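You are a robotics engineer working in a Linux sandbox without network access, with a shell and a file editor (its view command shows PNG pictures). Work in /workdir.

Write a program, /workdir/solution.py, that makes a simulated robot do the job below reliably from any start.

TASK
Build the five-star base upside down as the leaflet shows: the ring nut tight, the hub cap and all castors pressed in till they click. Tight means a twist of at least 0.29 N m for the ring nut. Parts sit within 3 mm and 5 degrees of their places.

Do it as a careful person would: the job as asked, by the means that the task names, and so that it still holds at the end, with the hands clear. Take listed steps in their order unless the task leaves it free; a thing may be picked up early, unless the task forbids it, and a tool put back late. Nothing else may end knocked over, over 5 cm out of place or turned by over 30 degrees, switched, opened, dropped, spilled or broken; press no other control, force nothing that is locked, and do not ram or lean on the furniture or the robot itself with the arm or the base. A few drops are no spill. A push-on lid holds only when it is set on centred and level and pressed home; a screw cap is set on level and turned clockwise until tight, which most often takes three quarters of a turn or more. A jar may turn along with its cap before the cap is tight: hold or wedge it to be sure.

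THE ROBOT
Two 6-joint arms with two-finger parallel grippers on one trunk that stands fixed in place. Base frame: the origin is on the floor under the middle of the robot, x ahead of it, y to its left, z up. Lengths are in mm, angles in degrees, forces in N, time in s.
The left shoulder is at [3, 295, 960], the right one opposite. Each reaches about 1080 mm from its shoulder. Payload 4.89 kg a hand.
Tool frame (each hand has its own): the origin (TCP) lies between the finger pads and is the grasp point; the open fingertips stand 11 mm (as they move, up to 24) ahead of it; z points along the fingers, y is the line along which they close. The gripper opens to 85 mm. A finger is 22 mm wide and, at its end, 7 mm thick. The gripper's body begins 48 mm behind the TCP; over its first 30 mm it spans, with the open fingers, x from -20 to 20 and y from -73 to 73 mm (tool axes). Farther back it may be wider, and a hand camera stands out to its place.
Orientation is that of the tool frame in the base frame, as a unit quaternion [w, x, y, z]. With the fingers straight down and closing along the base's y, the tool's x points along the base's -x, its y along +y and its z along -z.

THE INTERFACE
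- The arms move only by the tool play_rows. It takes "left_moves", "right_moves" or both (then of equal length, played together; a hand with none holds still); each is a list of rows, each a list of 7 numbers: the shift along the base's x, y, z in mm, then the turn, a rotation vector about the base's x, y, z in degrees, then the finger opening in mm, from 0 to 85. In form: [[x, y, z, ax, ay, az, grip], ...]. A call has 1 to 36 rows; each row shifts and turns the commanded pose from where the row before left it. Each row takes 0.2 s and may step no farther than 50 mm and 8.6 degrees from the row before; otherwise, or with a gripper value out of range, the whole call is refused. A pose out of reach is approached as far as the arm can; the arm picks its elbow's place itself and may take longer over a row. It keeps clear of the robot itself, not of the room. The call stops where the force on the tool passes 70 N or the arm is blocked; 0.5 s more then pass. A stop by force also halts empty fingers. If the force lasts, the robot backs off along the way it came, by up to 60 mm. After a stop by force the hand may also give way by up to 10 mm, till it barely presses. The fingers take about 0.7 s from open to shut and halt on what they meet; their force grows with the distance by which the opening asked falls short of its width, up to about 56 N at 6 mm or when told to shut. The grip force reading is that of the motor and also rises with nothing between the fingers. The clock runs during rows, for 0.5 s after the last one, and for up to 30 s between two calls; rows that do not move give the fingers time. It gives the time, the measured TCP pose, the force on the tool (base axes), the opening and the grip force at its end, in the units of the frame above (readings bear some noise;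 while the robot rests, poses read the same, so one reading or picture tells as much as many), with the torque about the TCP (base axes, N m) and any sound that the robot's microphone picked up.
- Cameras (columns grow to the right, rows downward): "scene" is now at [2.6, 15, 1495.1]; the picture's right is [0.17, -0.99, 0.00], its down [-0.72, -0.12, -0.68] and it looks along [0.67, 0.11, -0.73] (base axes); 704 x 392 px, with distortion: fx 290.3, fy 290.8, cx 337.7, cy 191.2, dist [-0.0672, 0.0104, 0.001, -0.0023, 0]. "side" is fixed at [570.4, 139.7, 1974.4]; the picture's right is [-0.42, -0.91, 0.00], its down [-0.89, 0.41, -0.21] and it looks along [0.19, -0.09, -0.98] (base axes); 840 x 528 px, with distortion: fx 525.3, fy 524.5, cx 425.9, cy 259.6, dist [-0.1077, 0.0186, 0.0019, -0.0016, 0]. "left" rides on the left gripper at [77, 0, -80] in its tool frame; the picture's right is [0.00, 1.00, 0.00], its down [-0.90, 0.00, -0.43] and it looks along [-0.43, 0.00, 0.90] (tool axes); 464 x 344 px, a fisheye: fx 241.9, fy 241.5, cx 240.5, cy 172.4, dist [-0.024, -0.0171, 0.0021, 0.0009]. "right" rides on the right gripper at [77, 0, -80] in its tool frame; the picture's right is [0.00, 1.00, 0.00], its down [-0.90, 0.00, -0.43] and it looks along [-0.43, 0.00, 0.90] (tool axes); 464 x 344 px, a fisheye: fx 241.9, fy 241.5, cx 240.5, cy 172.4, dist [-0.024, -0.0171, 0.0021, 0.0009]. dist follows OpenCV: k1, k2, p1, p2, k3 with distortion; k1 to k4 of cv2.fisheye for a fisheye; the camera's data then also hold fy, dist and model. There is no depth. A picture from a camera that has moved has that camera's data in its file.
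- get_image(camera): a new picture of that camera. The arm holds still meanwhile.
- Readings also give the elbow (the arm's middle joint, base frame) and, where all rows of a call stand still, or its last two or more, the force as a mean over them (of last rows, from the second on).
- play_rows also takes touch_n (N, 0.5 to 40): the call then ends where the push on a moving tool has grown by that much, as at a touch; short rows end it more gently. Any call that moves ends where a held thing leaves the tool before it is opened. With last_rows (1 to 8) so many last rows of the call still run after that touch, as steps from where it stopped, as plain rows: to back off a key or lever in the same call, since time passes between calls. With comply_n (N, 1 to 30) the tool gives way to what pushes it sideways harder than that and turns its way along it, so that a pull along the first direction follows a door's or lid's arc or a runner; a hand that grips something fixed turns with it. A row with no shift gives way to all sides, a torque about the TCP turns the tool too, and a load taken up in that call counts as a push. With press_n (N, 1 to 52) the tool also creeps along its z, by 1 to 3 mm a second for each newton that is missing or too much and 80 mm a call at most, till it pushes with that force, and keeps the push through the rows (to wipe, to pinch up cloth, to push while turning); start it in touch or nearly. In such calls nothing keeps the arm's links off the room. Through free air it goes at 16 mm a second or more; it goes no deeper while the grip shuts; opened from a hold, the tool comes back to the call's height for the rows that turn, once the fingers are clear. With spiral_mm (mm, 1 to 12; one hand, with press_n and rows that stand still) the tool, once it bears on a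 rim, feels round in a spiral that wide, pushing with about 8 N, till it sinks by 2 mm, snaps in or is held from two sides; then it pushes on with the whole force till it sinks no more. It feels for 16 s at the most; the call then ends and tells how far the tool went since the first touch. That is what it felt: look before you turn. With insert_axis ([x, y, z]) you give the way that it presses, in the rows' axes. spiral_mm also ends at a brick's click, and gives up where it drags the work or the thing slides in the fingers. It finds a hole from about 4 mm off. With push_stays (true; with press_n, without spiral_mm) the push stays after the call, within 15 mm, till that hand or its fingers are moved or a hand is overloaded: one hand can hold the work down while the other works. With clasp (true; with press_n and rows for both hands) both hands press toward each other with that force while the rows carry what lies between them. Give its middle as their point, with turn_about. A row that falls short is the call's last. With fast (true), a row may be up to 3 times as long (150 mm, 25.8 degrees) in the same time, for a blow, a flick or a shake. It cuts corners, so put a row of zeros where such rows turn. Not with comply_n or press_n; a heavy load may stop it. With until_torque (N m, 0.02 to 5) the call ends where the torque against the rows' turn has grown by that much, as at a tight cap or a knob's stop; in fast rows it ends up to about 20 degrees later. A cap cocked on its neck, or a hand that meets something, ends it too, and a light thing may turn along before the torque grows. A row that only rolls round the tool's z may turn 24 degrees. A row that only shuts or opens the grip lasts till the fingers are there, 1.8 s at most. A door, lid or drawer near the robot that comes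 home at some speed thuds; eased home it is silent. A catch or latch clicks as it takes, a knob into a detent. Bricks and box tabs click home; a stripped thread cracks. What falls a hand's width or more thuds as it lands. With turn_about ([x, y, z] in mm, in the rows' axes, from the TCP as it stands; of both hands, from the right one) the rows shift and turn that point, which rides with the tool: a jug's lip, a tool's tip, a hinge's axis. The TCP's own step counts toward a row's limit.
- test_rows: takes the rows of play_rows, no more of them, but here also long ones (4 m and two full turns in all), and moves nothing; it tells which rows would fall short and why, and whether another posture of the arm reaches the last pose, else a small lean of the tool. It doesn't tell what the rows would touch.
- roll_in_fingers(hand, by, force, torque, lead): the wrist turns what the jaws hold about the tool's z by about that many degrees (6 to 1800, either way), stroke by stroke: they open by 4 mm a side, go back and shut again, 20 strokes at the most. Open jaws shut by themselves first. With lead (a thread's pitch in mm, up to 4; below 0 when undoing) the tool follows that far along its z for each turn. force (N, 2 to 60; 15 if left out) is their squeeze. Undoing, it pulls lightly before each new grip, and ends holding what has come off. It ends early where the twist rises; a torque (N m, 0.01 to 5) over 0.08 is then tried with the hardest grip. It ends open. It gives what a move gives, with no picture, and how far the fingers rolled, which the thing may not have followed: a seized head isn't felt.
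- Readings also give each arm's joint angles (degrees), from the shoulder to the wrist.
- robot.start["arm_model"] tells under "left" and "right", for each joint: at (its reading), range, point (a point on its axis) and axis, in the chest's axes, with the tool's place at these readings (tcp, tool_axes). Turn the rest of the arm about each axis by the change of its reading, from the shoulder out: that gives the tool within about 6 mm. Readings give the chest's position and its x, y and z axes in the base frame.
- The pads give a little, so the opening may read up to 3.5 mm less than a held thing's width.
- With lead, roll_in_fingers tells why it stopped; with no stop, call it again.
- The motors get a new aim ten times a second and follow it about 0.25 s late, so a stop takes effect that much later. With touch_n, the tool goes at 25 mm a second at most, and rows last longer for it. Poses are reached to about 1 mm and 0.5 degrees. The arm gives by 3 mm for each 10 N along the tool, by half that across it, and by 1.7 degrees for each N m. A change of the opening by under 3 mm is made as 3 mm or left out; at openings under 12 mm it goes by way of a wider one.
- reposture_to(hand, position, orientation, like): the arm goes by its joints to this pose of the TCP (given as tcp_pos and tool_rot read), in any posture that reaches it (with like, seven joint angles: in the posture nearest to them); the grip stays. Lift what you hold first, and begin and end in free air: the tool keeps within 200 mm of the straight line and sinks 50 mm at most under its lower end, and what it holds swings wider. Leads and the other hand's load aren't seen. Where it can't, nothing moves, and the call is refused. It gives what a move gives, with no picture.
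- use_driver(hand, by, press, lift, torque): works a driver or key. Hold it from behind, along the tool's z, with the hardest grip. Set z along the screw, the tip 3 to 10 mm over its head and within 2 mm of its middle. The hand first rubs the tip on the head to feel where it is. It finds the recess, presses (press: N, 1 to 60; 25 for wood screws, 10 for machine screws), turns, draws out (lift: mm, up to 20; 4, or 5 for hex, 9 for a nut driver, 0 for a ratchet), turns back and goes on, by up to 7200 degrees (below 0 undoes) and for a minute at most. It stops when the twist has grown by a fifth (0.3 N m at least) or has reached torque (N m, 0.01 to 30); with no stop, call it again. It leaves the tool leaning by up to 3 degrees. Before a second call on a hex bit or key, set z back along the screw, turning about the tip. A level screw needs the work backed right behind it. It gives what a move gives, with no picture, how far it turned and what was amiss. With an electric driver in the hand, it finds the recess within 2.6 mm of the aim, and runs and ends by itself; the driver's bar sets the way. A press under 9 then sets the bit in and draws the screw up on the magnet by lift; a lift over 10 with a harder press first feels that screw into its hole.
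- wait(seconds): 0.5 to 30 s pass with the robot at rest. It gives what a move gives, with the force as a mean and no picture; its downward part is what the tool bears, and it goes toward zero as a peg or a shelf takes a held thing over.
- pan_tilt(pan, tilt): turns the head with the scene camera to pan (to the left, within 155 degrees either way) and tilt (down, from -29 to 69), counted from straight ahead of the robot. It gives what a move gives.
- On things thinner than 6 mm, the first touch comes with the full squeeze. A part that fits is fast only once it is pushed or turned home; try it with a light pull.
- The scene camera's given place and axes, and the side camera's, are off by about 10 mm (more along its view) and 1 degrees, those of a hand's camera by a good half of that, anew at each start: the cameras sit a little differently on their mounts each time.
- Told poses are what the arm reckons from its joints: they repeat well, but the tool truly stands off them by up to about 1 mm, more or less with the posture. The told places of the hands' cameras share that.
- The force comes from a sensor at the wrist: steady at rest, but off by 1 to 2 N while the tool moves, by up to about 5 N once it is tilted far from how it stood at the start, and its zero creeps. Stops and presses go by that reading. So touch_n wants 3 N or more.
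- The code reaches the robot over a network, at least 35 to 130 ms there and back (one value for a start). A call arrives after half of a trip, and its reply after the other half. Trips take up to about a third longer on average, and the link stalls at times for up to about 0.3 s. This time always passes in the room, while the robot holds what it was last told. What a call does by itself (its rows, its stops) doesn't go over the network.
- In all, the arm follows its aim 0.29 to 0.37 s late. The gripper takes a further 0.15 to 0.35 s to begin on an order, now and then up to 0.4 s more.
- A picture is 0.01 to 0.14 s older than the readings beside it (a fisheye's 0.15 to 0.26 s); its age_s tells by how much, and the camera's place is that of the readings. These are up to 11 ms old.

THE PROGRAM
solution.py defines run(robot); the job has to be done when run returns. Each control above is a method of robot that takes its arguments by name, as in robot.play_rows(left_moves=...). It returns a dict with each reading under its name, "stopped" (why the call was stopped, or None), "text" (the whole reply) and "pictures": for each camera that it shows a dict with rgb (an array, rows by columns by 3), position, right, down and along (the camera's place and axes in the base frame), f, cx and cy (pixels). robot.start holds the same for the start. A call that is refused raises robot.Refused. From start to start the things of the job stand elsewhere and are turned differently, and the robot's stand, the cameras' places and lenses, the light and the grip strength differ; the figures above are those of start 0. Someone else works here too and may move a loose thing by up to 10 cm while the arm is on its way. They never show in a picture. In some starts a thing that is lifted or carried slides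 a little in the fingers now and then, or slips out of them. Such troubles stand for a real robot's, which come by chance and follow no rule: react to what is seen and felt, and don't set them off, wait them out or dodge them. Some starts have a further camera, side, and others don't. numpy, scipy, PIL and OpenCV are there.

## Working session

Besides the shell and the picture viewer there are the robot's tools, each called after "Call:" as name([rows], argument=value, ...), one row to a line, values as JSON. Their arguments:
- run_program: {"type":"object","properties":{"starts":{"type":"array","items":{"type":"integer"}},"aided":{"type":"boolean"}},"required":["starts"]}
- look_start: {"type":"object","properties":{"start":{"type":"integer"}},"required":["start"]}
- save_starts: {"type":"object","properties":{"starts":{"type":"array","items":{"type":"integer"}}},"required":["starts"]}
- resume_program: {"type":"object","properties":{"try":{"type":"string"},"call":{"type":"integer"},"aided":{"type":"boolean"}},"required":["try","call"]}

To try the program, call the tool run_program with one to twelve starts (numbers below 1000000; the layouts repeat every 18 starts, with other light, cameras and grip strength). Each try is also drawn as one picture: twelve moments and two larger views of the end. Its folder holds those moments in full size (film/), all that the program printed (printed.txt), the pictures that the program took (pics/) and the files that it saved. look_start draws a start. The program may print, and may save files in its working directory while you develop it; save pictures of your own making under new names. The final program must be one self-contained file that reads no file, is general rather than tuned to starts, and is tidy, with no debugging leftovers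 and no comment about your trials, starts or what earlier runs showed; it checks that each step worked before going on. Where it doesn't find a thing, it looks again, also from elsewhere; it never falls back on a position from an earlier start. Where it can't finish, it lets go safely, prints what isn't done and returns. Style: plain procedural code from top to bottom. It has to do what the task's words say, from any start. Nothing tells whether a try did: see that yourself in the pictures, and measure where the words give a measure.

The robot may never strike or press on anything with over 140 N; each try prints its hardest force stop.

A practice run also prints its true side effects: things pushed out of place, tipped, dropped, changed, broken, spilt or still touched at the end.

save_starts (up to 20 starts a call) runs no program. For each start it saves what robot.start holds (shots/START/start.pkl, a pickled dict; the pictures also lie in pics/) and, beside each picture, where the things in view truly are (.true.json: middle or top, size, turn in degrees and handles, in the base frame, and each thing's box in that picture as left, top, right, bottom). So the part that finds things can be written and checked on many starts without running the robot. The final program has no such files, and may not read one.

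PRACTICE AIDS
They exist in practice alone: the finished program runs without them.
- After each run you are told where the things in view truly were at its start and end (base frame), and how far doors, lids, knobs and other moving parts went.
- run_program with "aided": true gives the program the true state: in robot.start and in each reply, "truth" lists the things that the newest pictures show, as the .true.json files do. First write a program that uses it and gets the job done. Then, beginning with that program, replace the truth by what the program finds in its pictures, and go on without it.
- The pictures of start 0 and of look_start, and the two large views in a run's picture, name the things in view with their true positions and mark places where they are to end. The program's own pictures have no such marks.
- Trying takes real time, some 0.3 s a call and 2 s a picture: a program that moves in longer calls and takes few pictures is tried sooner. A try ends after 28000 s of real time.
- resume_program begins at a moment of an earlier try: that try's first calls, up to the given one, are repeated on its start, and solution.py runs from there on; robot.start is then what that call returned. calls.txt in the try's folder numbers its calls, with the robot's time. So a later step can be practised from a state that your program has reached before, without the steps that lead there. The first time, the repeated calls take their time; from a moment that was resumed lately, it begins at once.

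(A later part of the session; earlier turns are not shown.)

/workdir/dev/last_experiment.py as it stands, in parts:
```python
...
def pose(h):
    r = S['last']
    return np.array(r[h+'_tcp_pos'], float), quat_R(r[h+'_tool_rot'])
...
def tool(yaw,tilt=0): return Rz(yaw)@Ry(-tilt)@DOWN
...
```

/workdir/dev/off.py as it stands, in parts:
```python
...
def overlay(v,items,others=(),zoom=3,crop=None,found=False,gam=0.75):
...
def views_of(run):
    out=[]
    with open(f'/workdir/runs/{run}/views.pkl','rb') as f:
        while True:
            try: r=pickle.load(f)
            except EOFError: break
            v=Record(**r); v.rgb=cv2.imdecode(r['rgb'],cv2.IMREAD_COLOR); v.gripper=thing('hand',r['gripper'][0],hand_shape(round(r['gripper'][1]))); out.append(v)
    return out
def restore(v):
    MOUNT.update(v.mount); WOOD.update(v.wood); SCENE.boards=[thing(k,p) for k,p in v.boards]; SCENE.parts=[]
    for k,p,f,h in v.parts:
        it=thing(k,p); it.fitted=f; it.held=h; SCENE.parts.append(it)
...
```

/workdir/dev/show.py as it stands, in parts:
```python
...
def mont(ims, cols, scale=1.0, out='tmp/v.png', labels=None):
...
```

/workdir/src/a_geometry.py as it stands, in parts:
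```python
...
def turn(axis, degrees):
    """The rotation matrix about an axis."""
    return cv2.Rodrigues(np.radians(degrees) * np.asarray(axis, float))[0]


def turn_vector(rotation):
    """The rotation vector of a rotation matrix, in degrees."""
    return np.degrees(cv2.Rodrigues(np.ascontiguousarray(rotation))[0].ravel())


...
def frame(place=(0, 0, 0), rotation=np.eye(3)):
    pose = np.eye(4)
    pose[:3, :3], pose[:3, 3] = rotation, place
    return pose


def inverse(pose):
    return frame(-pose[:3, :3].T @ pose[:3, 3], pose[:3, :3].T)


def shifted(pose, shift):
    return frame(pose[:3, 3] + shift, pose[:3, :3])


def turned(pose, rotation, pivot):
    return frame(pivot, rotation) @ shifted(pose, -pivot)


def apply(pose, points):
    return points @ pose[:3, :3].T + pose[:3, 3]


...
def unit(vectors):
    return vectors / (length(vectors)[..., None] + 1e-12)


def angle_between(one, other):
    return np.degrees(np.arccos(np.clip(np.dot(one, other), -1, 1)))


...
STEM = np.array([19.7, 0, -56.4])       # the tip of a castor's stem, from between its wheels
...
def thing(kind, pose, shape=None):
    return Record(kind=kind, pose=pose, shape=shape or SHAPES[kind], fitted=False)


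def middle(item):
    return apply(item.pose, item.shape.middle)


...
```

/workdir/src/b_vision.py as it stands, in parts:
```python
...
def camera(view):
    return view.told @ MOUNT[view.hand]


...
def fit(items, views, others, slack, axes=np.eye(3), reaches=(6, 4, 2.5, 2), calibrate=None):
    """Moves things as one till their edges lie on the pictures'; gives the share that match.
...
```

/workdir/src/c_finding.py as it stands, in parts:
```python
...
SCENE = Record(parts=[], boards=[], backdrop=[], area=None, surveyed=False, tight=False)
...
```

View /workdir/tmp/v.png

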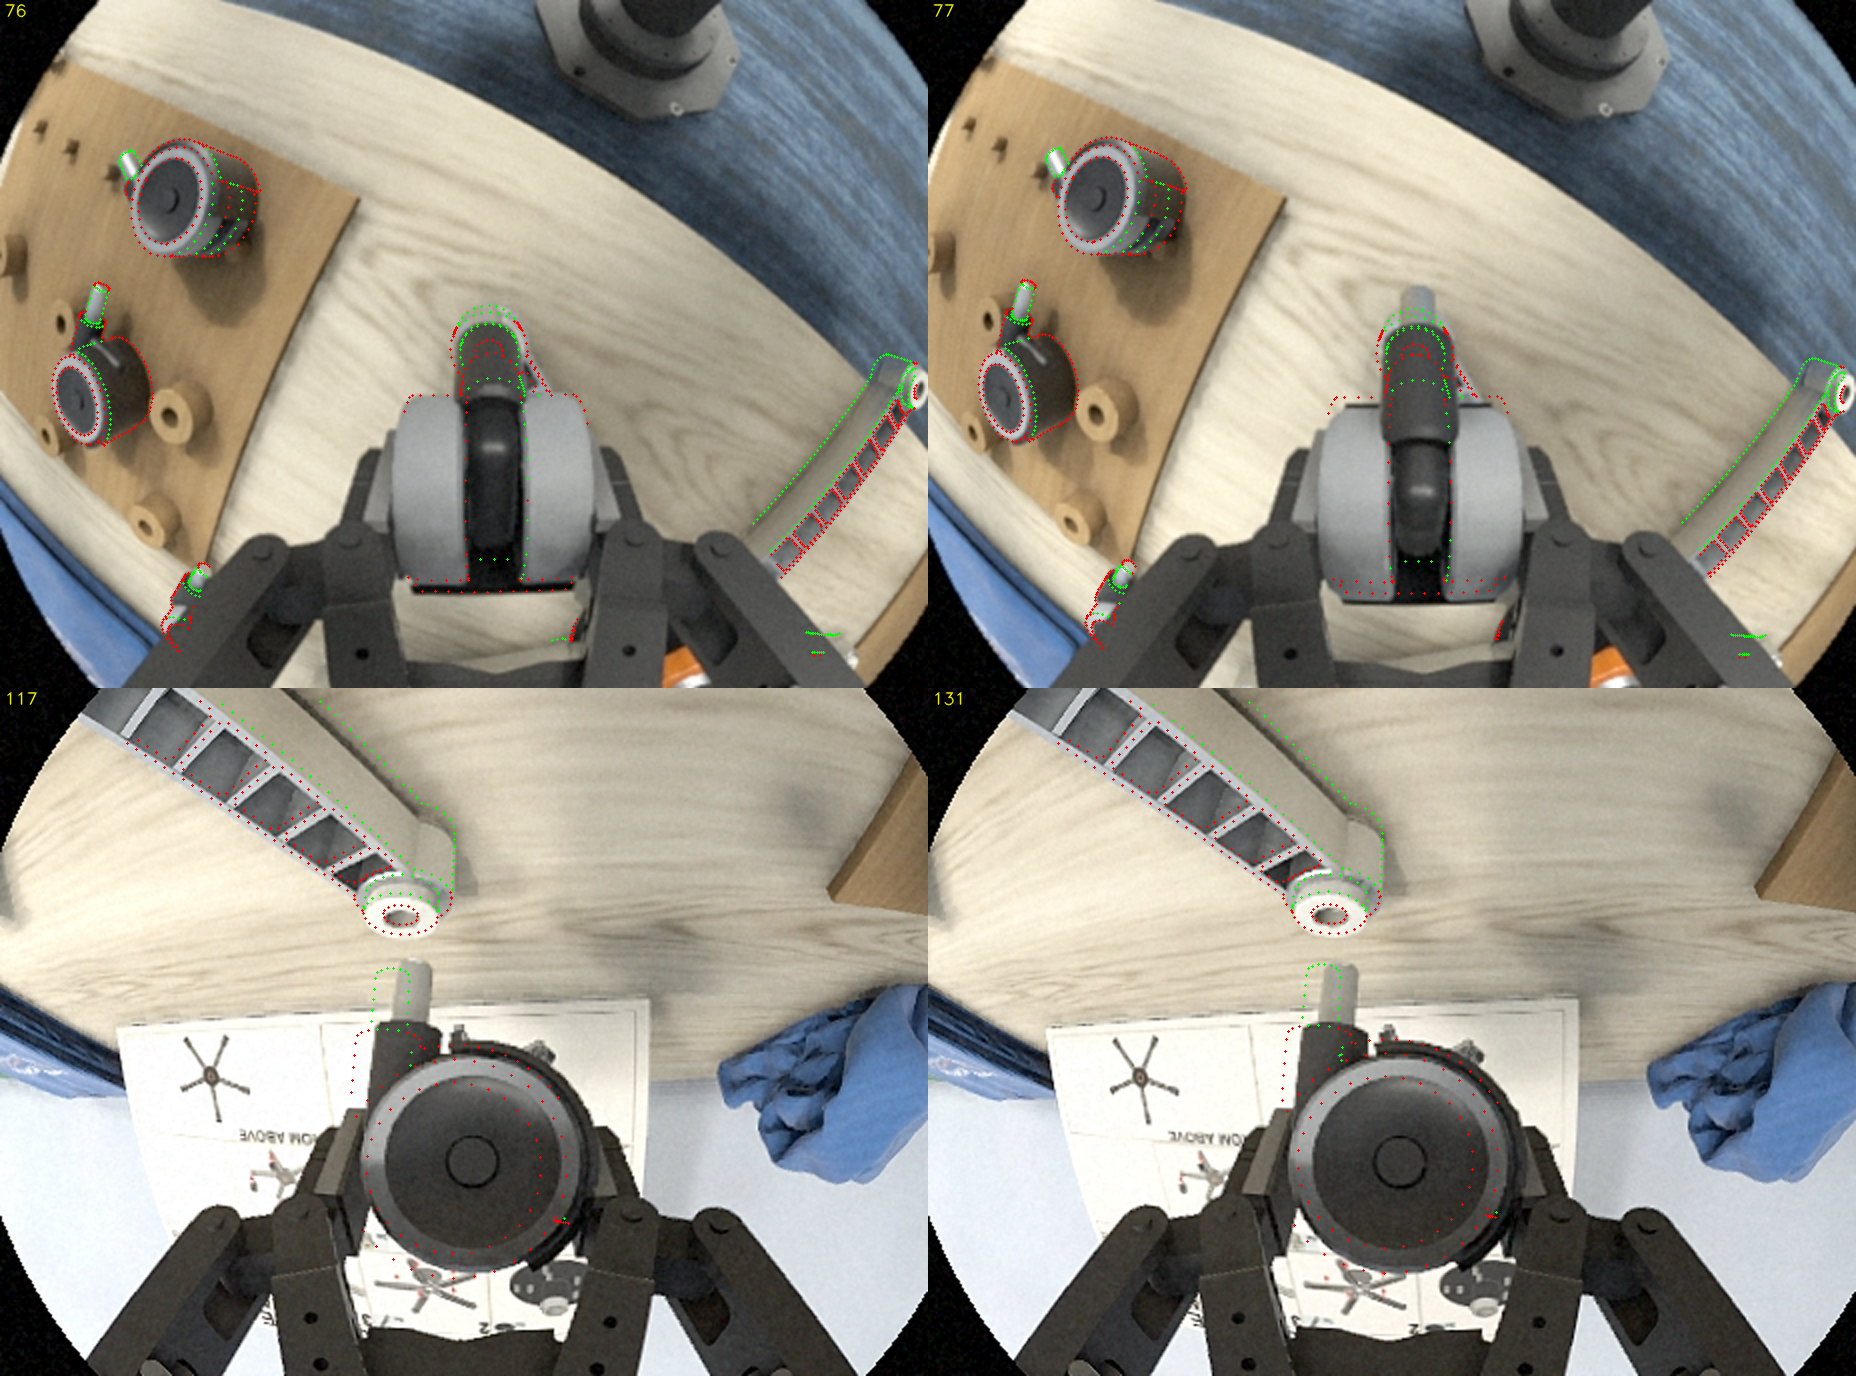

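```bash
cd /workdir; for r in 009_start0 010_start12 010_start13 010_start14 010_start15; do echo == $r; ls runs/$r | tr '\n' ' '; echo; awk '/choice.*castor/{f=1} f' runs/$r/log.txt | grep -E 'choice|hold|left |press_|MISHAP|confirm|touch_' | grep -v 'choice.*$^' | cut -c1-170 | head -64; done 2>&1 | head -230
```

```text
== 009_start0
calls.txt film film.png log.txt pics printed.txt shots.pkl solution.py 
== 010_start12
calls.txt film film.png log.txt pics printed.txt solution.py views.pkl 
== 010_start13
calls.txt film film.png log.txt pics printed.txt solution.py views.pkl 
== 010_start14
calls.txt film film.png log.txt pics printed.txt solution.py views.pkl 
== 010_start15
calls.txt film film.png log.txt pics printed.txt solution.py views.pkl 
 499.6 choice right 0.1 True castor [ 748.9 -381.   803.2] z[0.06 0.05 1.  ] yaw -136.6
 517.0    . r 11 touch_=5 [ 749.7 -380.5  810.9] lean 5 roll 50 F [0.8 0.8 0. ] Mz 0.0 w 55.3  
 523.0 hold 0.48 moved [ 0.4 -0.4  0.4] [ 0.2  0.1 -0.3]
 526.3    . r 12 touch_=5 [541.  247.1 846.1] lean 0 roll -7 F [-0.1 -0.1  0.8] Mz 0.0 w 43.2 the force on the tool changed by as much 
 532.0    . r 3 press_=10 spiral=4 [539.9 246.8 826.6] lean 1 roll -7 F [ 0.2 -0.6  2. ] Mz 0.0 w 43.2 it sank and bears again, or is held from the right tool went since 
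 533.9    . r 6 press_=15 [540.3 247.6 825.4] lean 2 roll -7 F [-0.6 -1.1 15.6] Mz 0.0 w 43.2  
 533.9 left 7.3 [-0.6  0.5]
 536.8 hold 0.52 moved [-0.2 -0.3  0.4] [-0.1 -0.3 -0.2]
 540.1    . r 12 touch_=5 [541.  247.4 846. ] lean 0 roll -8 F [-0.6 -0.5  0.7] Mz -0.01 w 43.2 the force on the tool changed by as much 
 545.7    . r 3 press_=10 spiral=4 [540.1 247.  826.5] lean 2 roll -8 F [ 0.2 -1.1  0.9] Mz 0.0 w 43.2 it sank and bears again, or is held from the right tool went since 
 547.5    . r 6 press_=15 [540.7 247.4 825.4] lean 2 roll -8 F [-0.2 -1.5 14. ] Mz -0.01 w 43.2  
 547.5 left 7.0 [ 0.1 -0.1]
 550.5 hold 0.58 moved [ 0.1 -0.1 -0. ] [-0.3 -0.5  0. ]
 553.8    . r 12 touch_=5 [540.8 248.6 845.5] lean 1 roll -8 F [0.4 0.1 0.3] Mz 0.0 w 43.2 the force on the tool changed by as much 
 557.8    . r 3 press_=10 spiral=4 [540.6 249.4 825.7] lean 3 roll -7 F [ 0.  -1.1  1.5] Mz 0.02 w 43.2 it sank and bears again, or is held from the right tool went since
 559.6    . r 6 press_=15 [541.2 249.8 825.2] lean 3 roll -7 F [-0.9 -3.  13.8] Mz 0.03 w 43.2  
 559.6 left 6.8 [0.7 1.9]
 562.6 hold 0.58 moved [ 0.4 -0.2  0.1] [-0.2 -0.8 -0.1]
 565.9    . r 12 touch_=5 [540.8 249.4 845.6] lean 1 roll -8 F [-0.6 -0.5  0. ] Mz 0.0 w 43.2 the force on the tool changed by as much 
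 569.6    . r 3 press_=10 spiral=4 [541.1 249.4 825.4] lean 2 roll -8 F [-0.7 -0.6  1.8] Mz 0.01 w 43.2 it sank and bears again, or is held from the right tool went since
 571.5    . r 6 press_=15 [541.8 249.7 825.2] lean 3 roll -8 F [-2.2 -2.8 13.6] Mz 0.03 w 43.2  
 571.5 left 6.8 [0.9 0.6]
 572.8 MISHAP the castor didn't go into its place
 660.0    . r 36 touch_=5 [ 561.  -559.4  824.3] lean 0 roll 30 F [-0.4 -0.5 -0.6] Mz 0.0 w 43.2  
 661.5    . r 17 touch_=5 [ 560.9 -559.   809. ] lean 0 roll 30 F [ 0.7 -0.3  1.2] Mz -0.01 w 43.2 the force on the tool changed by as much 
 662.8 choice right 0.0 True castor [ 560.1 -559.7  801.5] z[-0.02 -0.01  1.  ] yaw -179.3
 676.2 choice right 10.8 False castor [ 715.2 -559.2  759.5] z[-0.93  0.35  0.14] yaw 71.5
 695.2 MISHAP the castor isn't where it was
 726.4 choice right 0.3 True castor [ 834.5 -296.3  808. ] z[-0.01 -0.04  1.  ] yaw 90.6
 748.1    . r 10 touch_=5 [ 834.  -296.1  815.2] lean 2 roll -88 F [ 0.2 -0.6 -0.3] Mz -0.01 w 54.7  
 753.7 hold 0.49 moved [ 0.1 -0.7 -0. ] [-0.1  0.3 -0.3]
 758.6    . r 12 touch_=5 [540.2 248.6 821.2] lean 0 roll -8 F [ 0.2 -0.9  1.3] Mz 0.01 w 43.2 the force on the tool changed by as much 
 758.6 left 3.2 [-0.3 -0. ]
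 760.3    . r 5 press_=25 [541.3 249.2 820.2] lean 0 roll -8 F [-1.2 -2.2 23.3] Mz -0.01 w 43.2  
 762.0    . r 5 press_=40 [541.1 249.  819.6] lean 1 roll -8 F [-4.2 -6.2 39.1] Mz -0.05 w 43.2  heard: snap
 766.2 MISHAP the right hand was held up on its way
 853.8 choice left 5.9 True castor [ 724.2 -116.4  766.9] z[ 0.8   0.58 -0.11] yaw -52.8
 875.2 pick left 11.0 False 62
 881.1    . l 11 touch_=5 [ 726.6 -112.2  774.7] lean 13 roll 65 F [-0.3  1.4 -1. ] Mz 0.0 w 67.2  
 888.5    . l 7 touch_=5 [635.5 313.7 770.6] lean 0 roll -3 F [0.2 0.2 0. ] Mz 0.01 w 54.4 the force on the tool changed by as much 
 889.6 choice left 4.0 True castor [634.9 313.9 760.5] z[ 1. -0. -0.] yaw -90.1
 897.0 pick left 4.0 True 14
 903.1    . l 10 touch_=5 [637.7 315.3 763.6] lean 45 roll -3 F [-2.4  1.7  1.9] Mz 0.24 w 67.2  
 907.6    . l 12 [560.4 275.1 843.9] lean 17 roll -4 F [ 1.4  0.9 -0.6] Mz -0.09 w 0.0 the held thing left the tool; the comman 
 907.6 MISHAP the castor slipped out of the fingers
 997.9 choice left 3.9 True castor [610.8 296.2 760.2] z[ 0.93 -0.37  0.03] yaw -111.5
1020.2 pick left 4.0 True 14
1026.2    . l 10 touch_=5 [613.1 295.6 764.8] lean 45 roll -13 F [-1.9  1.2  2.8] Mz 0.13 w 67.2  
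1031.3 hold 0.17 moved [-0.3  0.3 -0.2] [0.1 0.2 0.2]
1031.3 MISHAP the castor has turned in the fingers
1090.3    . l 7 touch_=5 [628.2 316.7 764.5] lean 45 roll -1 F [-2.2  1.8  2.7] Mz 0.27 w 54.1 the force on the tool changed by as much 
1091.6 choice right 0.0 True castor [527.3 247.1 798.7] z[0.01 0.12 0.99] yaw -139.3
1109.4    . r 10 touch_=5 [529.2 228.5 818.6] lean 1 roll -2 F [ 0.6 -0.8  0.8] Mz 0.01 w 54.7  
1113.4 hold 0.51 moved [-0.2 -0.2 -0.2] [-0.6  0.2  0.2]
1117.0    . r 12 touch_=5 [522.2 227.  839.3] lean 0 roll -1 F [ 0.4 -0.5  1.1] Mz -0.01 w 43.2 the force on the tool changed by as much 
1121.6    . r 3 press_=10 spiral=4 [523.9 228.7 820.8] lean 0 roll -1 F [ 0.1 -0.1  2.4] Mz 0.0 w 43.2 it sank and bears again, or is held from the right tool went since 
1121.6 left 3.1 [1.3 1.9]
1123.2    . r 5 press_=25 [523.3 229.  818.7] lean 0 roll -1 F [-4.2 -5.6 22.8] Mz -0.05 w 43.2  heard: snap
1127.3 MISHAP the right hand was held up on its way
1217.8 choice right 7.5 True castor [ 843.  -113.3  764.9] z[-0.51  0.85 -0.16] yaw 30.0
1235.2    . r 12 touch_=5 [ 841.5 -111.4  767.6] lean 55 roll 96 F [0.6 1.  1.9] Mz -0.12 w 67.2  
1241.2 hold 0.27 moved [-1.6  0.5 -0.3] [0.2 0.5 0.3]
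1241.2 MISHAP the castor has turned in the fingers
1323.2    . r 7 touch_=5 [602.7 102.5 763.7] lean 44 roll -43 F [ 1.5 -3.   1.6] Mz -0.12 w 54.1 the force on the tool changed by as much 
```

```bash
cd /workdir; for r in 011_start19 011_start21; do echo == $r;  awk '/choice.*castor/{f=1} f' runs/$r/log.txt | grep -B1 -E ' hold |left [-0-9]|press_|MISHAP|confirm|inspect' | grep -v '^--' | grep -vE '^ *[0-9.]+    \. [lr] [0-9]+ \[|base ' | cut -c1-160 | head -110; done 2>&1 
```

```text
== 011_start19
 800.7    view 111 right
 800.7 inspect 0.78 castor [ 835.1 -224.1  807.8] z[-0.01  0.29  0.96] yaw 89.8 moved [-0.6  1.1  0.8] [-1.1  1.3 -1.3]
 814.1    view 112 right
 814.1 hold 0.56 moved [-1.6 -0.5 -0.6] [-0.2 -0.2 -0.1] [56. 40. 50. 34. 26. 37. 27. 28. 30. 19. 23. 22.]
 819.1    . r 13 touch_=5 [594.3  65.2 824.4] lean 15 roll 0 F [0.8 0.3 1.1] Mz -0.01 w 43.2 the force on the tool changed by as much 
 819.1 left 6.7 [ 0.1 -0.5]
 820.9    . r 5 press_=25 [597.5  66.7 820.4] lean 15 roll 1 F [ 4.5  0.6 18.9] Mz 0.05 w 43.2  
 822.5    . r 5 press_=40 [596.1  67.6 808.7] lean 15 roll 0 F [-2.7 -1.  36.5] Mz -0.03 w 43.2  
 824.2    . r 5 press_=52 [596.7  67.9 801.2] lean 15 roll 0 F [-3.9  0.  43. ] Mz -0.02 w 43.2  
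 826.0    . r 5 press_=52 [597.7  68.6 799.4] lean 14 roll 0 F [-1.3 -2.8 49.3] Mz -0.01 w 43.6  
 829.4    view 113 right
 829.4 hold 0.17 moved [-2.3  0.2 -0.5] [ 0. -7. -0.] [15. 10. 17. 12.  6. 15. 10.  7.  9.  8.  6.  6.]
 829.4 MISHAP the castor has turned in the fingers
 891.7    view 126 right
 891.7 inspect 0.77 castor [644.6  -4.3 764.6] z[ 0.86 -0.38  0.34] yaw 157.4 moved [ 3.8 -1.3 -2.5] [-1.  -1.5 -0.6]
 905.2    view 127 right
 905.2 hold 0.63 moved [-0.5  0.8  0. ] [-0.1  0.2  0.2] [63. 50. 50. 52. 27. 46. 37. 19. 36. 29. 14. 23.]
 910.4    . r 13 touch_=5 [592.9  64.9 821.8] lean 15 roll 0 F [ 0.1 -0.2  1.5] Mz 0.01 w 43.2 the force on the tool changed by as much 
 910.4 left 4.2 [1.1 0.1]
 912.1    . r 5 press_=25 [593.   65.  820.9] lean 15 roll 0 F [-1.9 -3.5 24.4] Mz 0.0 w 43.2  heard: snap
 917.3 confirm 0.71 moved [1.  0.2 0.7] [ 0.2  0.  -0.8]
 929.0    view 130 right
 929.0 inspect 0.67 castor [ 834.6 -351.6  769.5] z[ 1.   -0.02  0.01] yaw -91.0 moved [0.9 0.2 0.6] [-1.3 -0.9 -0.7]
 946.7 choice left 4.1 True 14 castor [716.1  27.6 762. ] z[0.87 0.5  0.  ] yaw -60.2
 958.5    view 132 left
 958.5 inspect 0.69 castor [713.2  30.3 760.7] z[ 0.88  0.47 -0.  ] yaw -61.7 moved [-2.9  2.6 -1.3] [-0.8 -0.5 -1.5]
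 958.5 choice left 4.1 True 14 castor [713.2  30.3 760.7] z[ 0.88  0.47 -0.  ] yaw -61.7
 972.7    view 133 left
 972.7 hold 0.13 moved [0.3 0.4 0. ] [ 0.  -0.   0.1] [13. 12.  6. 10.  5.  3.  6.  3.  1.  6.  4.  2.]
 972.7 MISHAP the castor has turned in the fingers
1012.0 stock {'hub': 1, 'plate': 1, 'leg': 5, 'castor': 5, 'nut': 1, 'bush': 5, 'cap': 1}
1012.0 choice left 4.1 True 14 castor [638.1 396.3 760.8] z[ 1.   -0.09 -0.03] yaw -95.4
1050.9    view 146 left
1050.9 inspect 0.72 castor [636.9 394.4 760.8] z[ 0.99 -0.15 -0.  ] yaw -98.8 moved [-1.2 -1.9 -0. ] [-1.6 -1.3 -3.4]
1050.9 choice left 4.0 True 14 castor [636.9 394.4 760.8] z[ 0.99 -0.15 -0.  ] yaw -98.8
1064.6    view 147 left
1064.6 hold 0.12 moved [ 1.   0.3 -0. ] [0.  7.1 0.1] [10. 12.  7. 11.  7.  4.  4.  2.  2. 10.  7.  1.]
1064.6 MISHAP the castor has turned in the fingers
1104.8 stock {'hub': 1, 'plate': 1, 'leg': 5, 'castor': 5, 'nut': 1, 'bush': 5, 'cap': 1}
1104.8 choice left 4.1 True 14 castor [636.1 395.6 761.4] z[ 1.   -0.06 -0.02] yaw -93.2
1125.9    view 160 left
1125.9 inspect 0.73 castor [637.1 394.6 760.2] z[ 1.   -0.05  0.  ] yaw -92.8 moved [ 1.  -1.  -1.2] [-1.  -0.9  0.4]
1125.9 choice left 10.0 False 106 castor [637.1 394.6 760.2] z[ 1.   -0.05  0.  ] yaw -92.8
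1141.2 choice left 4.0 True 14 castor [637.5 392.1 762. ] z[1. 0. 0.] yaw -90.0
1148.2    view 162 left
1148.2 inspect 0.73 castor [637.7 395.7 760.2] z[ 1.   -0.03 -0.  ] yaw -92.0 moved [ 0.2  3.6 -1.8] [-1.  0. -2.]
1148.2 choice left 10.0 False 106 castor [637.7 395.7 760.2] z[ 1.   -0.03 -0.  ] yaw -92.0
1163.1 choice left 4.0 True 14 castor [636.9 392.  762. ] z[1. 0. 0.] yaw -89.8
1169.9    view 164 left
1169.9 inspect 0.74 castor [637.3 395.7 760.6] z[ 1.   -0.02  0.  ] yaw -91.3 moved [ 0.4  3.7 -1.4] [-1.1 -0.2 -1.5]
1169.9 choice left 4.0 True 14 castor [637.3 395.7 760.6] z[ 1.   -0.02  0.  ] yaw -91.3
1183.3    view 165 left
1183.3 hold 0.36 moved [-0.6  2.7 -0.2] [0.2 0.5 0.4] [36. 14.  7. 10.  5.  3.  7.  3.  3.  8.  1.  3.]
1187.2    . l 13 touch_=5 [951.5 286.6 837.4] lean 46 roll -3 F [1.  0.4 0.4] Mz 0.01 w 54.0 the force on the tool changed by as much 
1200.1    . l 3 press_=10 spiral=4 [948.  286.5 829.7] lean 46 roll -3 F [0.1 0.8 0.6] Mz -0.04 w 53.6 it sank and bears again, or is held from the left tool we
1200.1 left 15.9 [-2.9  0. ]
1201.8    . l 5 press_=25 [949.8 286.5 828.4] lean 47 roll -3 F [ 2.9  0.5 22.7] Mz 0.0 w 53.2  
1203.5    . l 5 press_=40 [950.3 288.7 818.4] lean 48 roll -3 F [ 5.5  5.  28.9] Mz 0.08 w 53.2  
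1205.9    . l 5 press_=52 [947.8 287.4 797.4] lean 48 roll -3 F [-4.9  4.  35.7] Mz -0.11 w 46.0  
1207.6    . l 5 press_=52 [947.7 287.6 797. ] lean 48 roll -2 F [-7.1  4.5 50.7] Mz -0.16 w 46.0  
1211.0    view 166 left
1211.0 hold 0.09 moved [ 4.9 -0.3  4.3] [-0.  -0.1 -0. ] [ 8.  5.  3.  8.  6.  5.  9.  7.  4.  4.  4. -1.]
1211.0 MISHAP the castor has turned in the fingers
1248.9 stock {'hub': 1, 'plate': 1, 'leg': 5, 'castor': 5, 'nut': 1, 'bush': 5, 'cap': 1}
1248.9 choice left 4.3 True 14 castor [641.1 383.2 762.9] z[-0.03 -1.    0.  ] yaw 178.1
1271.1    view 179 left
1271.1 inspect 0.63 castor [640.3 383.2 760.3] z[-0.01 -1.    0.  ] yaw 179.6 moved [-0.7 -0.  -2.5] [0.  0.8 1.5]
1271.1 choice left 4.2 True 14 castor [640.3 383.2 760.3] z[-0.01 -1.    0.  ] yaw 179.6
1286.2    view 180 left
1286.2 hold 0.32 moved [-0.3  2.6 -0.3] [0.3 0.4 0.4] [32. 13.  6.  9.  3.  4.  6.  4.  1.  8.  9.  3.]
1286.2 MISHAP the castor has turned in the fingers
== 011_start21
 755.9    view 98 right
 755.9 inspect 0.77 castor [ 799.1 -188.8  807.7] z[-0.02  0.47  0.88] yaw 90.5 moved [ 0.8 -0.  -0.6] [-25.6  -0.5  -0.5]
 769.5    view 99 right
 769.5 hold 0.43 moved [-1.6  0.4 -0.5] [ 0.4 -0.3 -0.1] [43. 38. 41. 18. 16. 22. 13. 13. 14. 10. 11. 14.]
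 775.0    . r 13 touch_=5 [548.7 103.5 812.5] lean 16 roll 23 F [-0.5  1.5  0.8] Mz 0.05 w 43.6  
 775.0 left -4.5 [ 0.2 -0.1]
 778.2    view 100 right
 778.2 hold 0.49 moved [-0.7 -0.1 -0.7] [ 0.3  6.6 -0. ] [46. 49. 39. 24. 26. 33. 19. 16. 19. 17.  9. 15.]
 783.7    . r 13 touch_=5 [546.8 101.2 813.6] lean 9 roll 24 F [-1.1 -2.5 -0.2] Mz 0.06 w 43.6 the force on the tool changed by as much 
 783.7 left -3.0 [-0.7 -0.8]
 785.4    . r 5 press_=25 [547.3 101.6 812.8] lean 10 roll 24 F [-5.4 -6.7 24.3] Mz 0.04 w 43.2  
 787.1    . r 5 press_=40 [548.2 103.1 811.7] lean 9 roll 24 F [-5.6 -5.3 37.1] Mz 0.06 w 43.2  
 788.7    . r 5 press_=52 [550.4 105.6 807.5] lean 8 roll 24 F [-2.  -3.2 50.6] Mz 0.06 w 43.2  
 790.4    . r 5 press_=52 [550.4 105.7 807.5] lean 8 roll 24 F [-2.2 -3.3 50.9] Mz 0.05 w 43.2  
 793.8    view 101 right
 793.8 hold 0.36 moved [-2.3  0.2 -0.7] [-0.1 -0.4  0.1] [36. 21. 31. 19. 13. 20. 12. 14. 18. 10. 10.  9.]
 793.8 MISHAP the castor has turned in the fingers
 851.8    view 114 right
 851.8 inspect 0.7 castor [674.1 113.1 764.3] z[-0.47  0.82  0.34] yaw -62.9 moved [ 0.9 -0.5 -1.5] [ 1.5  1.2 -0.4]
 866.6    view 115 right
 866.6 hold 0.65 moved [ 0.6 -0.  -0.1] [ 0.   0.5 -0.1] [65. 57. 47. 50. 49. 43. 42. 33. 31. 32. 24. 18.]
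 871.9    . r 13 touch_=5 [496.7 363.  822.4] lean 15 roll -2 F [-0.4  0.5  2.2] Mz 0.02 w 43.2 the force on the tool changed by as much 
 871.9 left 4.2 [0.5 0. ]
 873.5    . r 5 press_=25 [496.9 363.4 821. ] lean 16 roll -2 F [-3.2 -2.4 21.6] Mz -0.01 w 43.2  heard: snap
 878.2 confirm 0.83 moved [0.6 0.5 0.9] [-0.1  0.1  0.1]
 878.2 choice left 3.5 True 14 castor [592.3 -17.8 767.1] z[-0.28 -0.92  0.28] yaw 164.3
 890.9    view 118 left
 890.9 inspect 0.7 castor [591.5 -19.4 767.4] z[-0.3  -0.91  0.3 ] yaw 162.9 moved [-0.8 -1.6  0.3] [-1.   1.2 -1.5]
 890.9 choice left 3.5 True 14 castor [591.5 -19.4 767.4] z[-0.3  -0.91  0.3 ] yaw 162.9
 904.9    view 119 left
 904.9 hold 0.43 moved [-0.2  2.2  2. ] [-0.1  0.7  0.5] [28. 17. 29. 43. 23.  6. 10.  5. 12.  3.  2. -2.]
 908.8    . l 13 touch_=5 [911.3 316.3 838.7] lean 46 roll -5 F [ 0.2 -1.3  3.3] Mz 0.3 w 54.4 the force on the tool changed by as much 
 916.1    . l 3 press_=10 spiral=4 [913.7 315.6 818.5] lean 47 roll -4 F [-0.4 -1.8  4.5] Mz 0.34 w 54.0 it sank and bears again, or is held from the left tool 
 916.1 left 2.8 [ 2.7 -1.2]
 917.8    . l 5 press_=25 [913.2 315.4 817.2] lean 48 roll -3 F [-3.8 -1.9 21.7] Mz 0.29 w 54.0  heard: snap
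 922.7 confirm 0.8 moved [ 0.7  0.3 -0.1] [-0.2  0.1 -0.2]
 933.3    view 122 right
 933.3 inspect 0.7 castor [699.8   5.8 760.1] z[ 0.55 -0.83 -0.01] yaw -146.3 moved [-0.1 -0.  -0.8] [-0.6  1.3 -0.4]
 947.1    view 123 right
 947.1 hold 0.11 moved [2.  0.1 2.1] [ 0.  -0.2 -0. ] [ 8. 11.  8. 11.  4.  6.  6.  3.  4.  6.  6. -4.]
 947.1 MISHAP the castor has turned in the fingers
 990.6 stock {'hub': 1, 'plate': 1, 'leg': 5, 'castor': 5, 'nut': 1, 'bush': 5, 'cap': 1}
 990.6 choice left 4.0 True 14 castor [599.9  39.1 761.4] z[ 1.   -0.05  0.01] yaw -93.1
1005.4    view 136 left
1005.4 inspect 0.61 castor [599.8  37.7 760. ] z[ 1.   -0.04  0.  ] yaw -92.4 moved [-0.  -1.4 -1.4] [-1.7  0.6  0.7]
1005.4 choice left 10.1 False 106 castor [599.8  37.7 760. ] z[ 1.   -0.04  0.  ] yaw -92.4
1021.1 choice left 4.0 True 14 castor [597.1  32.9 762. ] z[ 0.86 -0.5   0.  ] yaw -120.2
1027.8    view 138 left
1027.8 inspect 0.67 castor [598.4  36.1 760.8] z[ 0.85 -0.52  0.  ] yaw -121.7 moved [ 1.3  3.3 -1.2] [-0.6  0.3 -1.5]
1027.8 choice left 4.0 True 14 castor [598.4  36.1 760.8] z[ 0.85 -0.52  0.  ] yaw -121.7
1041.1    view 139 left
1041.1 hold 0.42 moved [-0.3  2.4  0.2] [ 0.2 -0.   0.4] [42. 24. 38. 11. 26.  7.  6.  3.  5.  2. -2. -3.]
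1045.0    . l 13 touch_=5 [542.2 103.2 838.2] lean 45 roll -8 F [ 0.1 -1.5  3.7] Mz 0.28 w 54.4 the force on the tool changed by as much 
1059.1    . l 3 press_=10 spiral=4 [538.2 104.7 829.5] lean 45 roll -7 F [-0.4 -1.8  4. ] Mz 0.32 w 53.6 it sank and bears again, or is held from the left tool 
1059.1 left 15.1 [-3.6  1.6]
1060.8    . l 5 press_=25 [539.9 103.6 828.5] lean 46 roll -7 F [ 4.  -4.2 24.8] Mz 0.35 w 53.6  
1062.4    . l 5 press_=40 [541.6 104.4 826.3] lean 47 roll -7 F [ 8.7 -2.1 38. ] Mz 0.41 w 53.2  
1064.1    . l 5 press_=52 [542.7 106.3 818.4] lean 47 roll -7 F [12.3  2.3 43.8] Mz 0.4 w 53.6  
1065.8    . l 5 press_=52 [543.8 106.5 814. ] lean 47 roll -7 F [15.4  3.  45.6] Mz 0.39 w 53.6  
1069.0    view 140 left
1069.0 hold 0.12 moved [-0.5 -0.2 -0.2] [ 0.   7.5 -0.1] [12. 12.  4.  5.  1.  5.  4.  7.  1.  2.  1.  4.]
1069.0 MISHAP the castor has turned in the fingers
1108.4 stock {'hub': 1, 'plate': 1, 'leg': 5, 'castor': 5, 'nut': 1, 'bush': 5, 'cap': 1}
1108.4 choice left 10.0 False 106 castor [615.4  29.8 759.3] z[ 0.8 -0.6 -0. ] yaw -126.7
1127.1    view 153 left
1127.1 inspect 0.68 castor [615.5  30.3 760.3] z[ 0.8 -0.6  0. ] yaw -126.5 moved [0.1 0.5 1. ] [-0.6 -0.1  0.2]
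1127.1 choice left 4.1 True 14 castor [615.5  30.3 760.3] z[ 0.8 -0.6  0. ] yaw -126.5
1140.7    view 154 left
1140.7 hold 0.34 moved [-1.9  2.5 -0.3] [ 0.1 -6.7  0.4] [25. 14. 34.  9. 20.  7.  6.  5.  2.  2.  1. -0.]
1140.7 MISHAP the castor has turned in the fingers
1180.9 stock {'hub': 1, 'plate': 1, 'leg': 5, 'castor': 5, 'nut': 1, 'bush': 5, 'cap': 1}
1180.9 choice left 4.0 True 14 castor [600.5  37.8 761.8] z[ 0.85 -0.52  0.03] yaw -121.6
1195.8    view 167 left
1195.8 inspect 0.67 castor [599.7  35.8 760.6] z[ 0.84 -0.54  0.01] yaw -122.4 moved [-0.9 -2.  -1.2] [-0.6  1.7 -0.8]
1195.8 choice left 4.0 True 14 castor [599.7  35.8 760.6] z[ 0.84 -0.54  0.01] yaw -122.4
1209.5    view 168 left
1209.5 hold 0.41 moved [-1.5  2.3 -0.3] [ 0.1 -6.6  0.4] [35. 22. 41. 12. 30.  7.  7.  4.  3.  4. -1. -1.]
1213.3    . l 13 touch_=5 [541.5 102.8 839. ] lean 39 roll -8 F [-0.2 -1.7  2.7] Mz 0.25 w 54.4 the force on the tool changed by as much 
1220.8    . l 3 press_=10 spiral=4 [538.1 103.  831. ] lean 39 roll -8 F [ 0.3 -2.3  3.9] Mz 0.27 w 54.0 it sank and bears again, or is held from the left tool 
1220.8 left 17.6 [-3.4 -0.4]
1222.4    . l 5 press_=25 [539.6 102.4 830. ] lean 40 roll -7 F [ 3.7 -4.6 25.4] Mz 0.32 w 53.6  
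1224.1    . l 5 press_=40 [541.7 102.2 827.8] lean 40 roll -7 F [ 7.2 -3.4 37.8] Mz 0.38 w 53.6  
1225.8    . l 5 press_=52 [543.  104.9 823.7] lean 41 roll -8 F [13.   4.8 47.5] Mz 0.28 w 54.0  
1227.5    . l 5 press_=52 [543.1 103.8 817.6] lean 41 roll -7 F [12.6  0.9 44.5] Mz 0.33 w 54.0  
1230.6    view 169 left
1230.6 hold 0.07 moved [-0.  -0.2 -0. ] [ 0.   0.1 -0. ] [ 7.  7.  3.  7.  5.  2.  4.  4. -2.  2. -2. -3.]
1230.6 MISHAP the castor has turned in the fingers
1269.6 stock {'hub': 1, 'plate': 1, 'leg': 5, 'castor': 5, 'nut': 1, 'bush': 5, 'cap': 1}
1269.6 choice left 4.1 True 14 castor [607.3  36.4 761.7] z[ 0.81 -0.59 -0.01] yaw -126.2
1284.0    view 182 left
1284.0 inspect 0.68 castor [607.7  35.2 760.6] z[ 0.81 -0.58  0.01] yaw -125.5 moved [ 0.3 -1.2 -1.1] [-1.2 -0.3  0.7]
1284.0 choice left 4.0 True 14 castor [607.7  35.2 760.6] z[ 0.81 -0.58  0.01] yaw -125.5
1297.3    view 183 left
1297.3 hold 0.56 moved [0.8 2.3 0.1] [ 0.1 -0.2  0.4] [56. 28. 43. 42. 34. 14.  7.  3. 14.  4. -0. -0.]
1301.1    . l 13 touch_=5 [544.7 102.9 839. ] lean 45 roll -8 F [ 0.2 -1.8  3.5] Mz 0.31 w 54.0 the force on the tool changed by as much 
1306.2    . l 3 press_=10 spiral=4 [543.9 102.3 818.9] lean 46 roll -7 F [-0.3 -2.   3.6] Mz 0.29 w 54.0 it sank and bears again, or is held from the left tool 
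1306.2 left 4.4 [ 0.  -0.6]
1307.9    . l 5 press_=25 [543.8 102.3 818.4] lean 46 roll -7 F [-0.4 -1.5 25.6] Mz 0.29 w 54.0  
1309.6    . l 5 press_=40 [543.5 102.6 817. ] lean 47 roll -7 F [-1.2 -0.8 39.1] Mz 0.27 w 54.0  heard: snap
1314.9 confirm 0.68 moved [ 0.3 -0.6  0.4] [-0.   0.3  0.5]
1314.9 choice left 10.8 False 107 castor [831.5   9.7 760.9] z[ 0.95 -0.31  0.01] yaw -107.9
1322.6    view 186 left
1322.6 inspect 0.64 castor [831.    8.4 760.3] z[ 0.96 -0.29  0.  ] yaw -106.7 moved [-0.6 -1.2 -0.6] [-1.7  1.   1.2]
1322.6 choice left 11.4 False 107 castor [831.    8.4 760.3] z[ 0.96 -0.29  0.  ] yaw -106.7
1341.1 choice left 4.0 True 14 castor [605.8 431.9 762. ] z[ 1. -0.  0.] yaw -90.2
1347.5    view 188 left
1347.5 inspect 0.71 castor [605.8 434.7 760. ] z[ 1.   -0.02  0.  ] yaw -91.0 moved [ 0.   2.8 -2. ] [-1.1 -0.1 -0.8]
1347.5 choice left 10.1 False 106 castor [605.8 434.7 760. ] z[ 1.   -0.02  0.  ] yaw -91.0
1363.4 choice left 4.0 True 14 castor [605.3 432.6 762. ] z[ 0.86  0.5  -0.  ] yaw -59.8
1369.6    view 190 left
```

```bash
cd /workdir; cat > tmp/u2.py <<'E'
exec(open('dev/off.py').read())
ims=[];labs=[]
for a in sys.argv[1:]:
    run,idx=a.split(':'); V=views_of(run)
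    for i in map(int,idx.split(',')):
        restore(V[i]); 
        held=[p for p in SCENE.parts if p.held]
        eye=camera(V[i]); 
        if not held:
            held=sorted([p for p in SCENE.parts if p.kind=='castor'],key=lambda p:angle_between(unit(middle(p)-eye[:3,3]),eye[:3,2]))[:1]
        ims.append(overlay(V[i],held,SCENE.parts,zoom=2.5 if held[0].held else 4,crop=460)); labs.append(f'{run[-2:]}:{i}')
mont(ims,4,labels=labs)
E
python3 tmp/u2.py 011_start16:74,75,76,77 011_start19:110,111,112,113 011_start21:97,98,99,100
```

```text
(no output)
```

View /workdir/tmp/v.png

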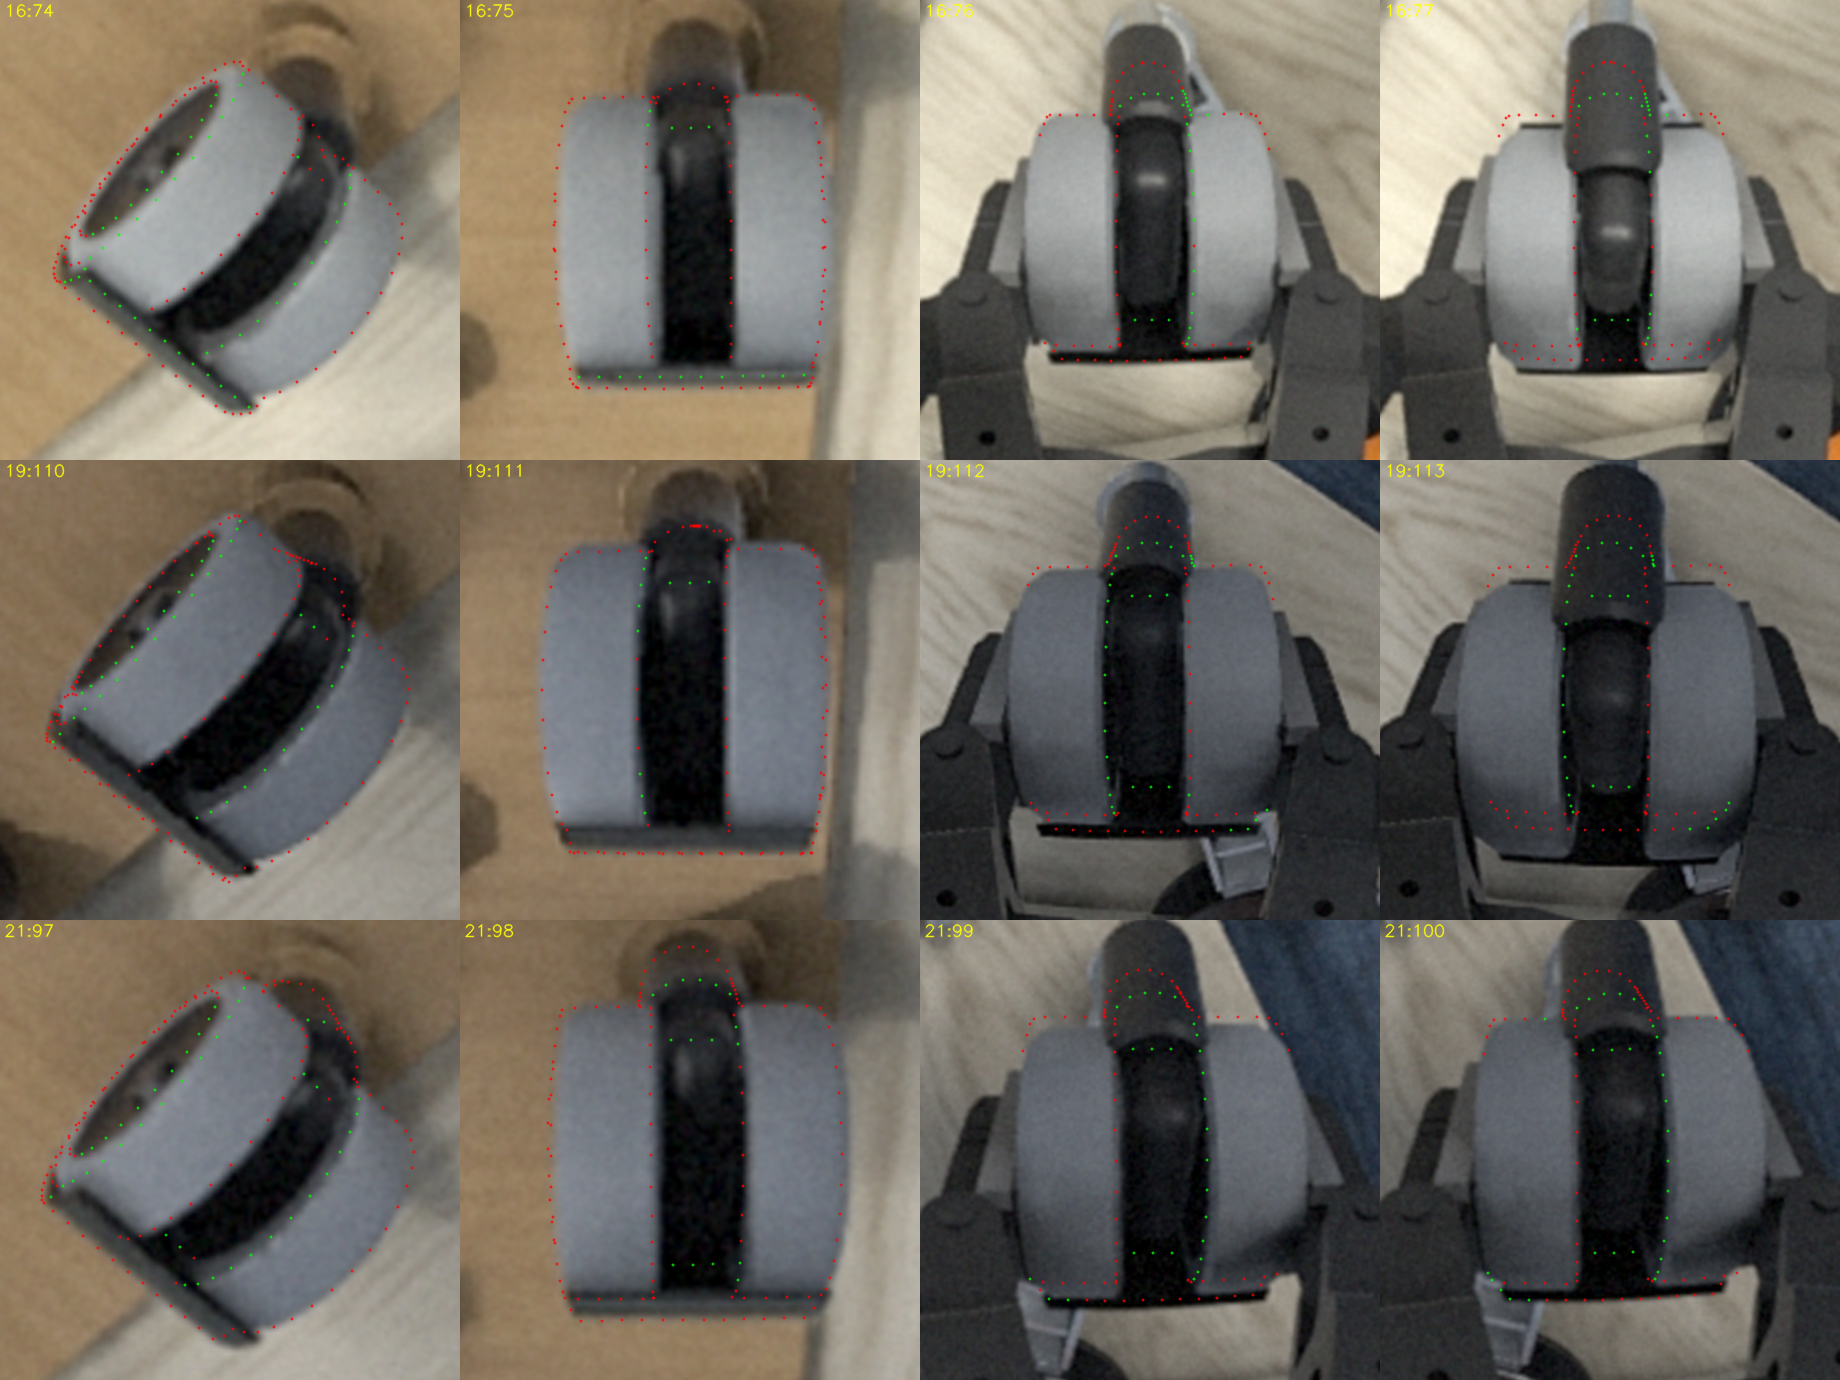

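```bash
cd /workdir; cat > tmp/u3.py <<'E'
exec(open('dev/off.py').read())
ims=[];labs=[]
for a in sys.argv[1:]:
    run,idx=a.split(':'); V=views_of(run)
    for i in map(int,idx.split(',')):
        v=V[i]; restore(v); 
        it=[p for p in SCENE.parts if p.held][0]; tool=v.gripper.pose; others=[p for p in SCENE.parts if not p.held]
        best=(0,None)
        for dx,dy,dz,sp,tip in product((0,),(-4,0,4),(0,),(-8,0,8),(-6,0,6)):
            r=thing('castor',shifted(turned(it.pose@frame(rotation=turn(Y,sp)),turn(tool[:3,1],tip),tool[:3,3]),tool[:3,1]*dy))
            s=fit([r],[v],others,(3,3,3,4,4,4),reaches=(7,5,3,2))
            best=max(best,(s,r),key=first)
        s,r=best
        print(run,i,round(s,2),'centre in tool',apply(inverse(tool),r.pose[:3,3]),'was',apply(inverse(tool),it.pose[:3,3]),'rot(tool)',turn_vector((inverse(tool)@r.pose@inverse(it.pose)@tool)[:3,:3]),'stem shift(castor frame)',apply(inverse(it.pose)@r.pose,STEM)-STEM)
        ims.append(overlay(v,[r],others+[r],zoom=2.6,crop=620)); labs.append(f'{run[-2:]}:{i}')
mont(ims,3,labels=labs)
E
python3 tmp/u3.py 011_start16:117,131,141,156,162,176 011_start19:133,147,165 
```

```text
011_start16 117 0.73 centre in tool [0.43 1.75 5.13] was [-0.86 -1.69  4.85] rot(tool) [-1.04 -0.69  4.24] stem shift(castor frame) [-7.16 -0.75 -2.28]
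011_start16 131 0.74 centre in tool [0.4  1.71 5.32] was [ 0.43 -1.2   5.68] rot(tool) [-0.71 -0.44  2.69] stem shift(castor frame) [-5.29 -0.24 -0.5 ]
011_start16 141 0.79 centre in tool [ 1.15 -0.97  5.92] was [0.07 1.67 5.81] rot(tool) [ 0.88 -0.39 -2.38] stem shift(castor frame) [-4.92  0.63 -1.59]
011_start16 156 0.79 centre in tool [ 0.48 -0.55  5.11] was [0.28 2.02 5.94] rot(tool) [ 0.63 -0.93 -3.81] stem shift(castor frame) [-5.69  0.53 -0.55]
011_start16 162 0.73 centre in tool [0.69 1.92 6.42] was [-0.75 -2.17  5.87] rot(tool) [-1.    0.27  1.85] stem shift(castor frame) [-6.11 -1.08 -2.05]
011_start16 176 0.76 centre in tool [0.3  1.93 4.56] was [ 0.09 -1.48  5.13] rot(tool) [-0.77 -1.01  2.6 ] stem shift(castor frame) [-5.77  0.02 -0.5 ]
011_start19 133 0.7 centre in tool [0.44 1.18 3.52] was [ 0.   -1.79  4.85] rot(tool) [-0.15 -1.98  4.63] stem shift(castor frame) [-6.34 -0.29 -0.45]
011_start19 147 0.72 centre in tool [-0.13  1.22  3.25] was [-0.16 -2.16  5.16] rot(tool) [-0.32 -2.08  5.09] stem shift(castor frame) [-7.16 -0.37  0.16]
011_start19 165 0.68 centre in tool [-0.08  1.2   3.7 ] was [ 0.05 -1.51  5.28] rot(tool) [-0.08 -1.33  4.13] stem shift(castor frame) [-5.66 -0.62  0.26]
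```

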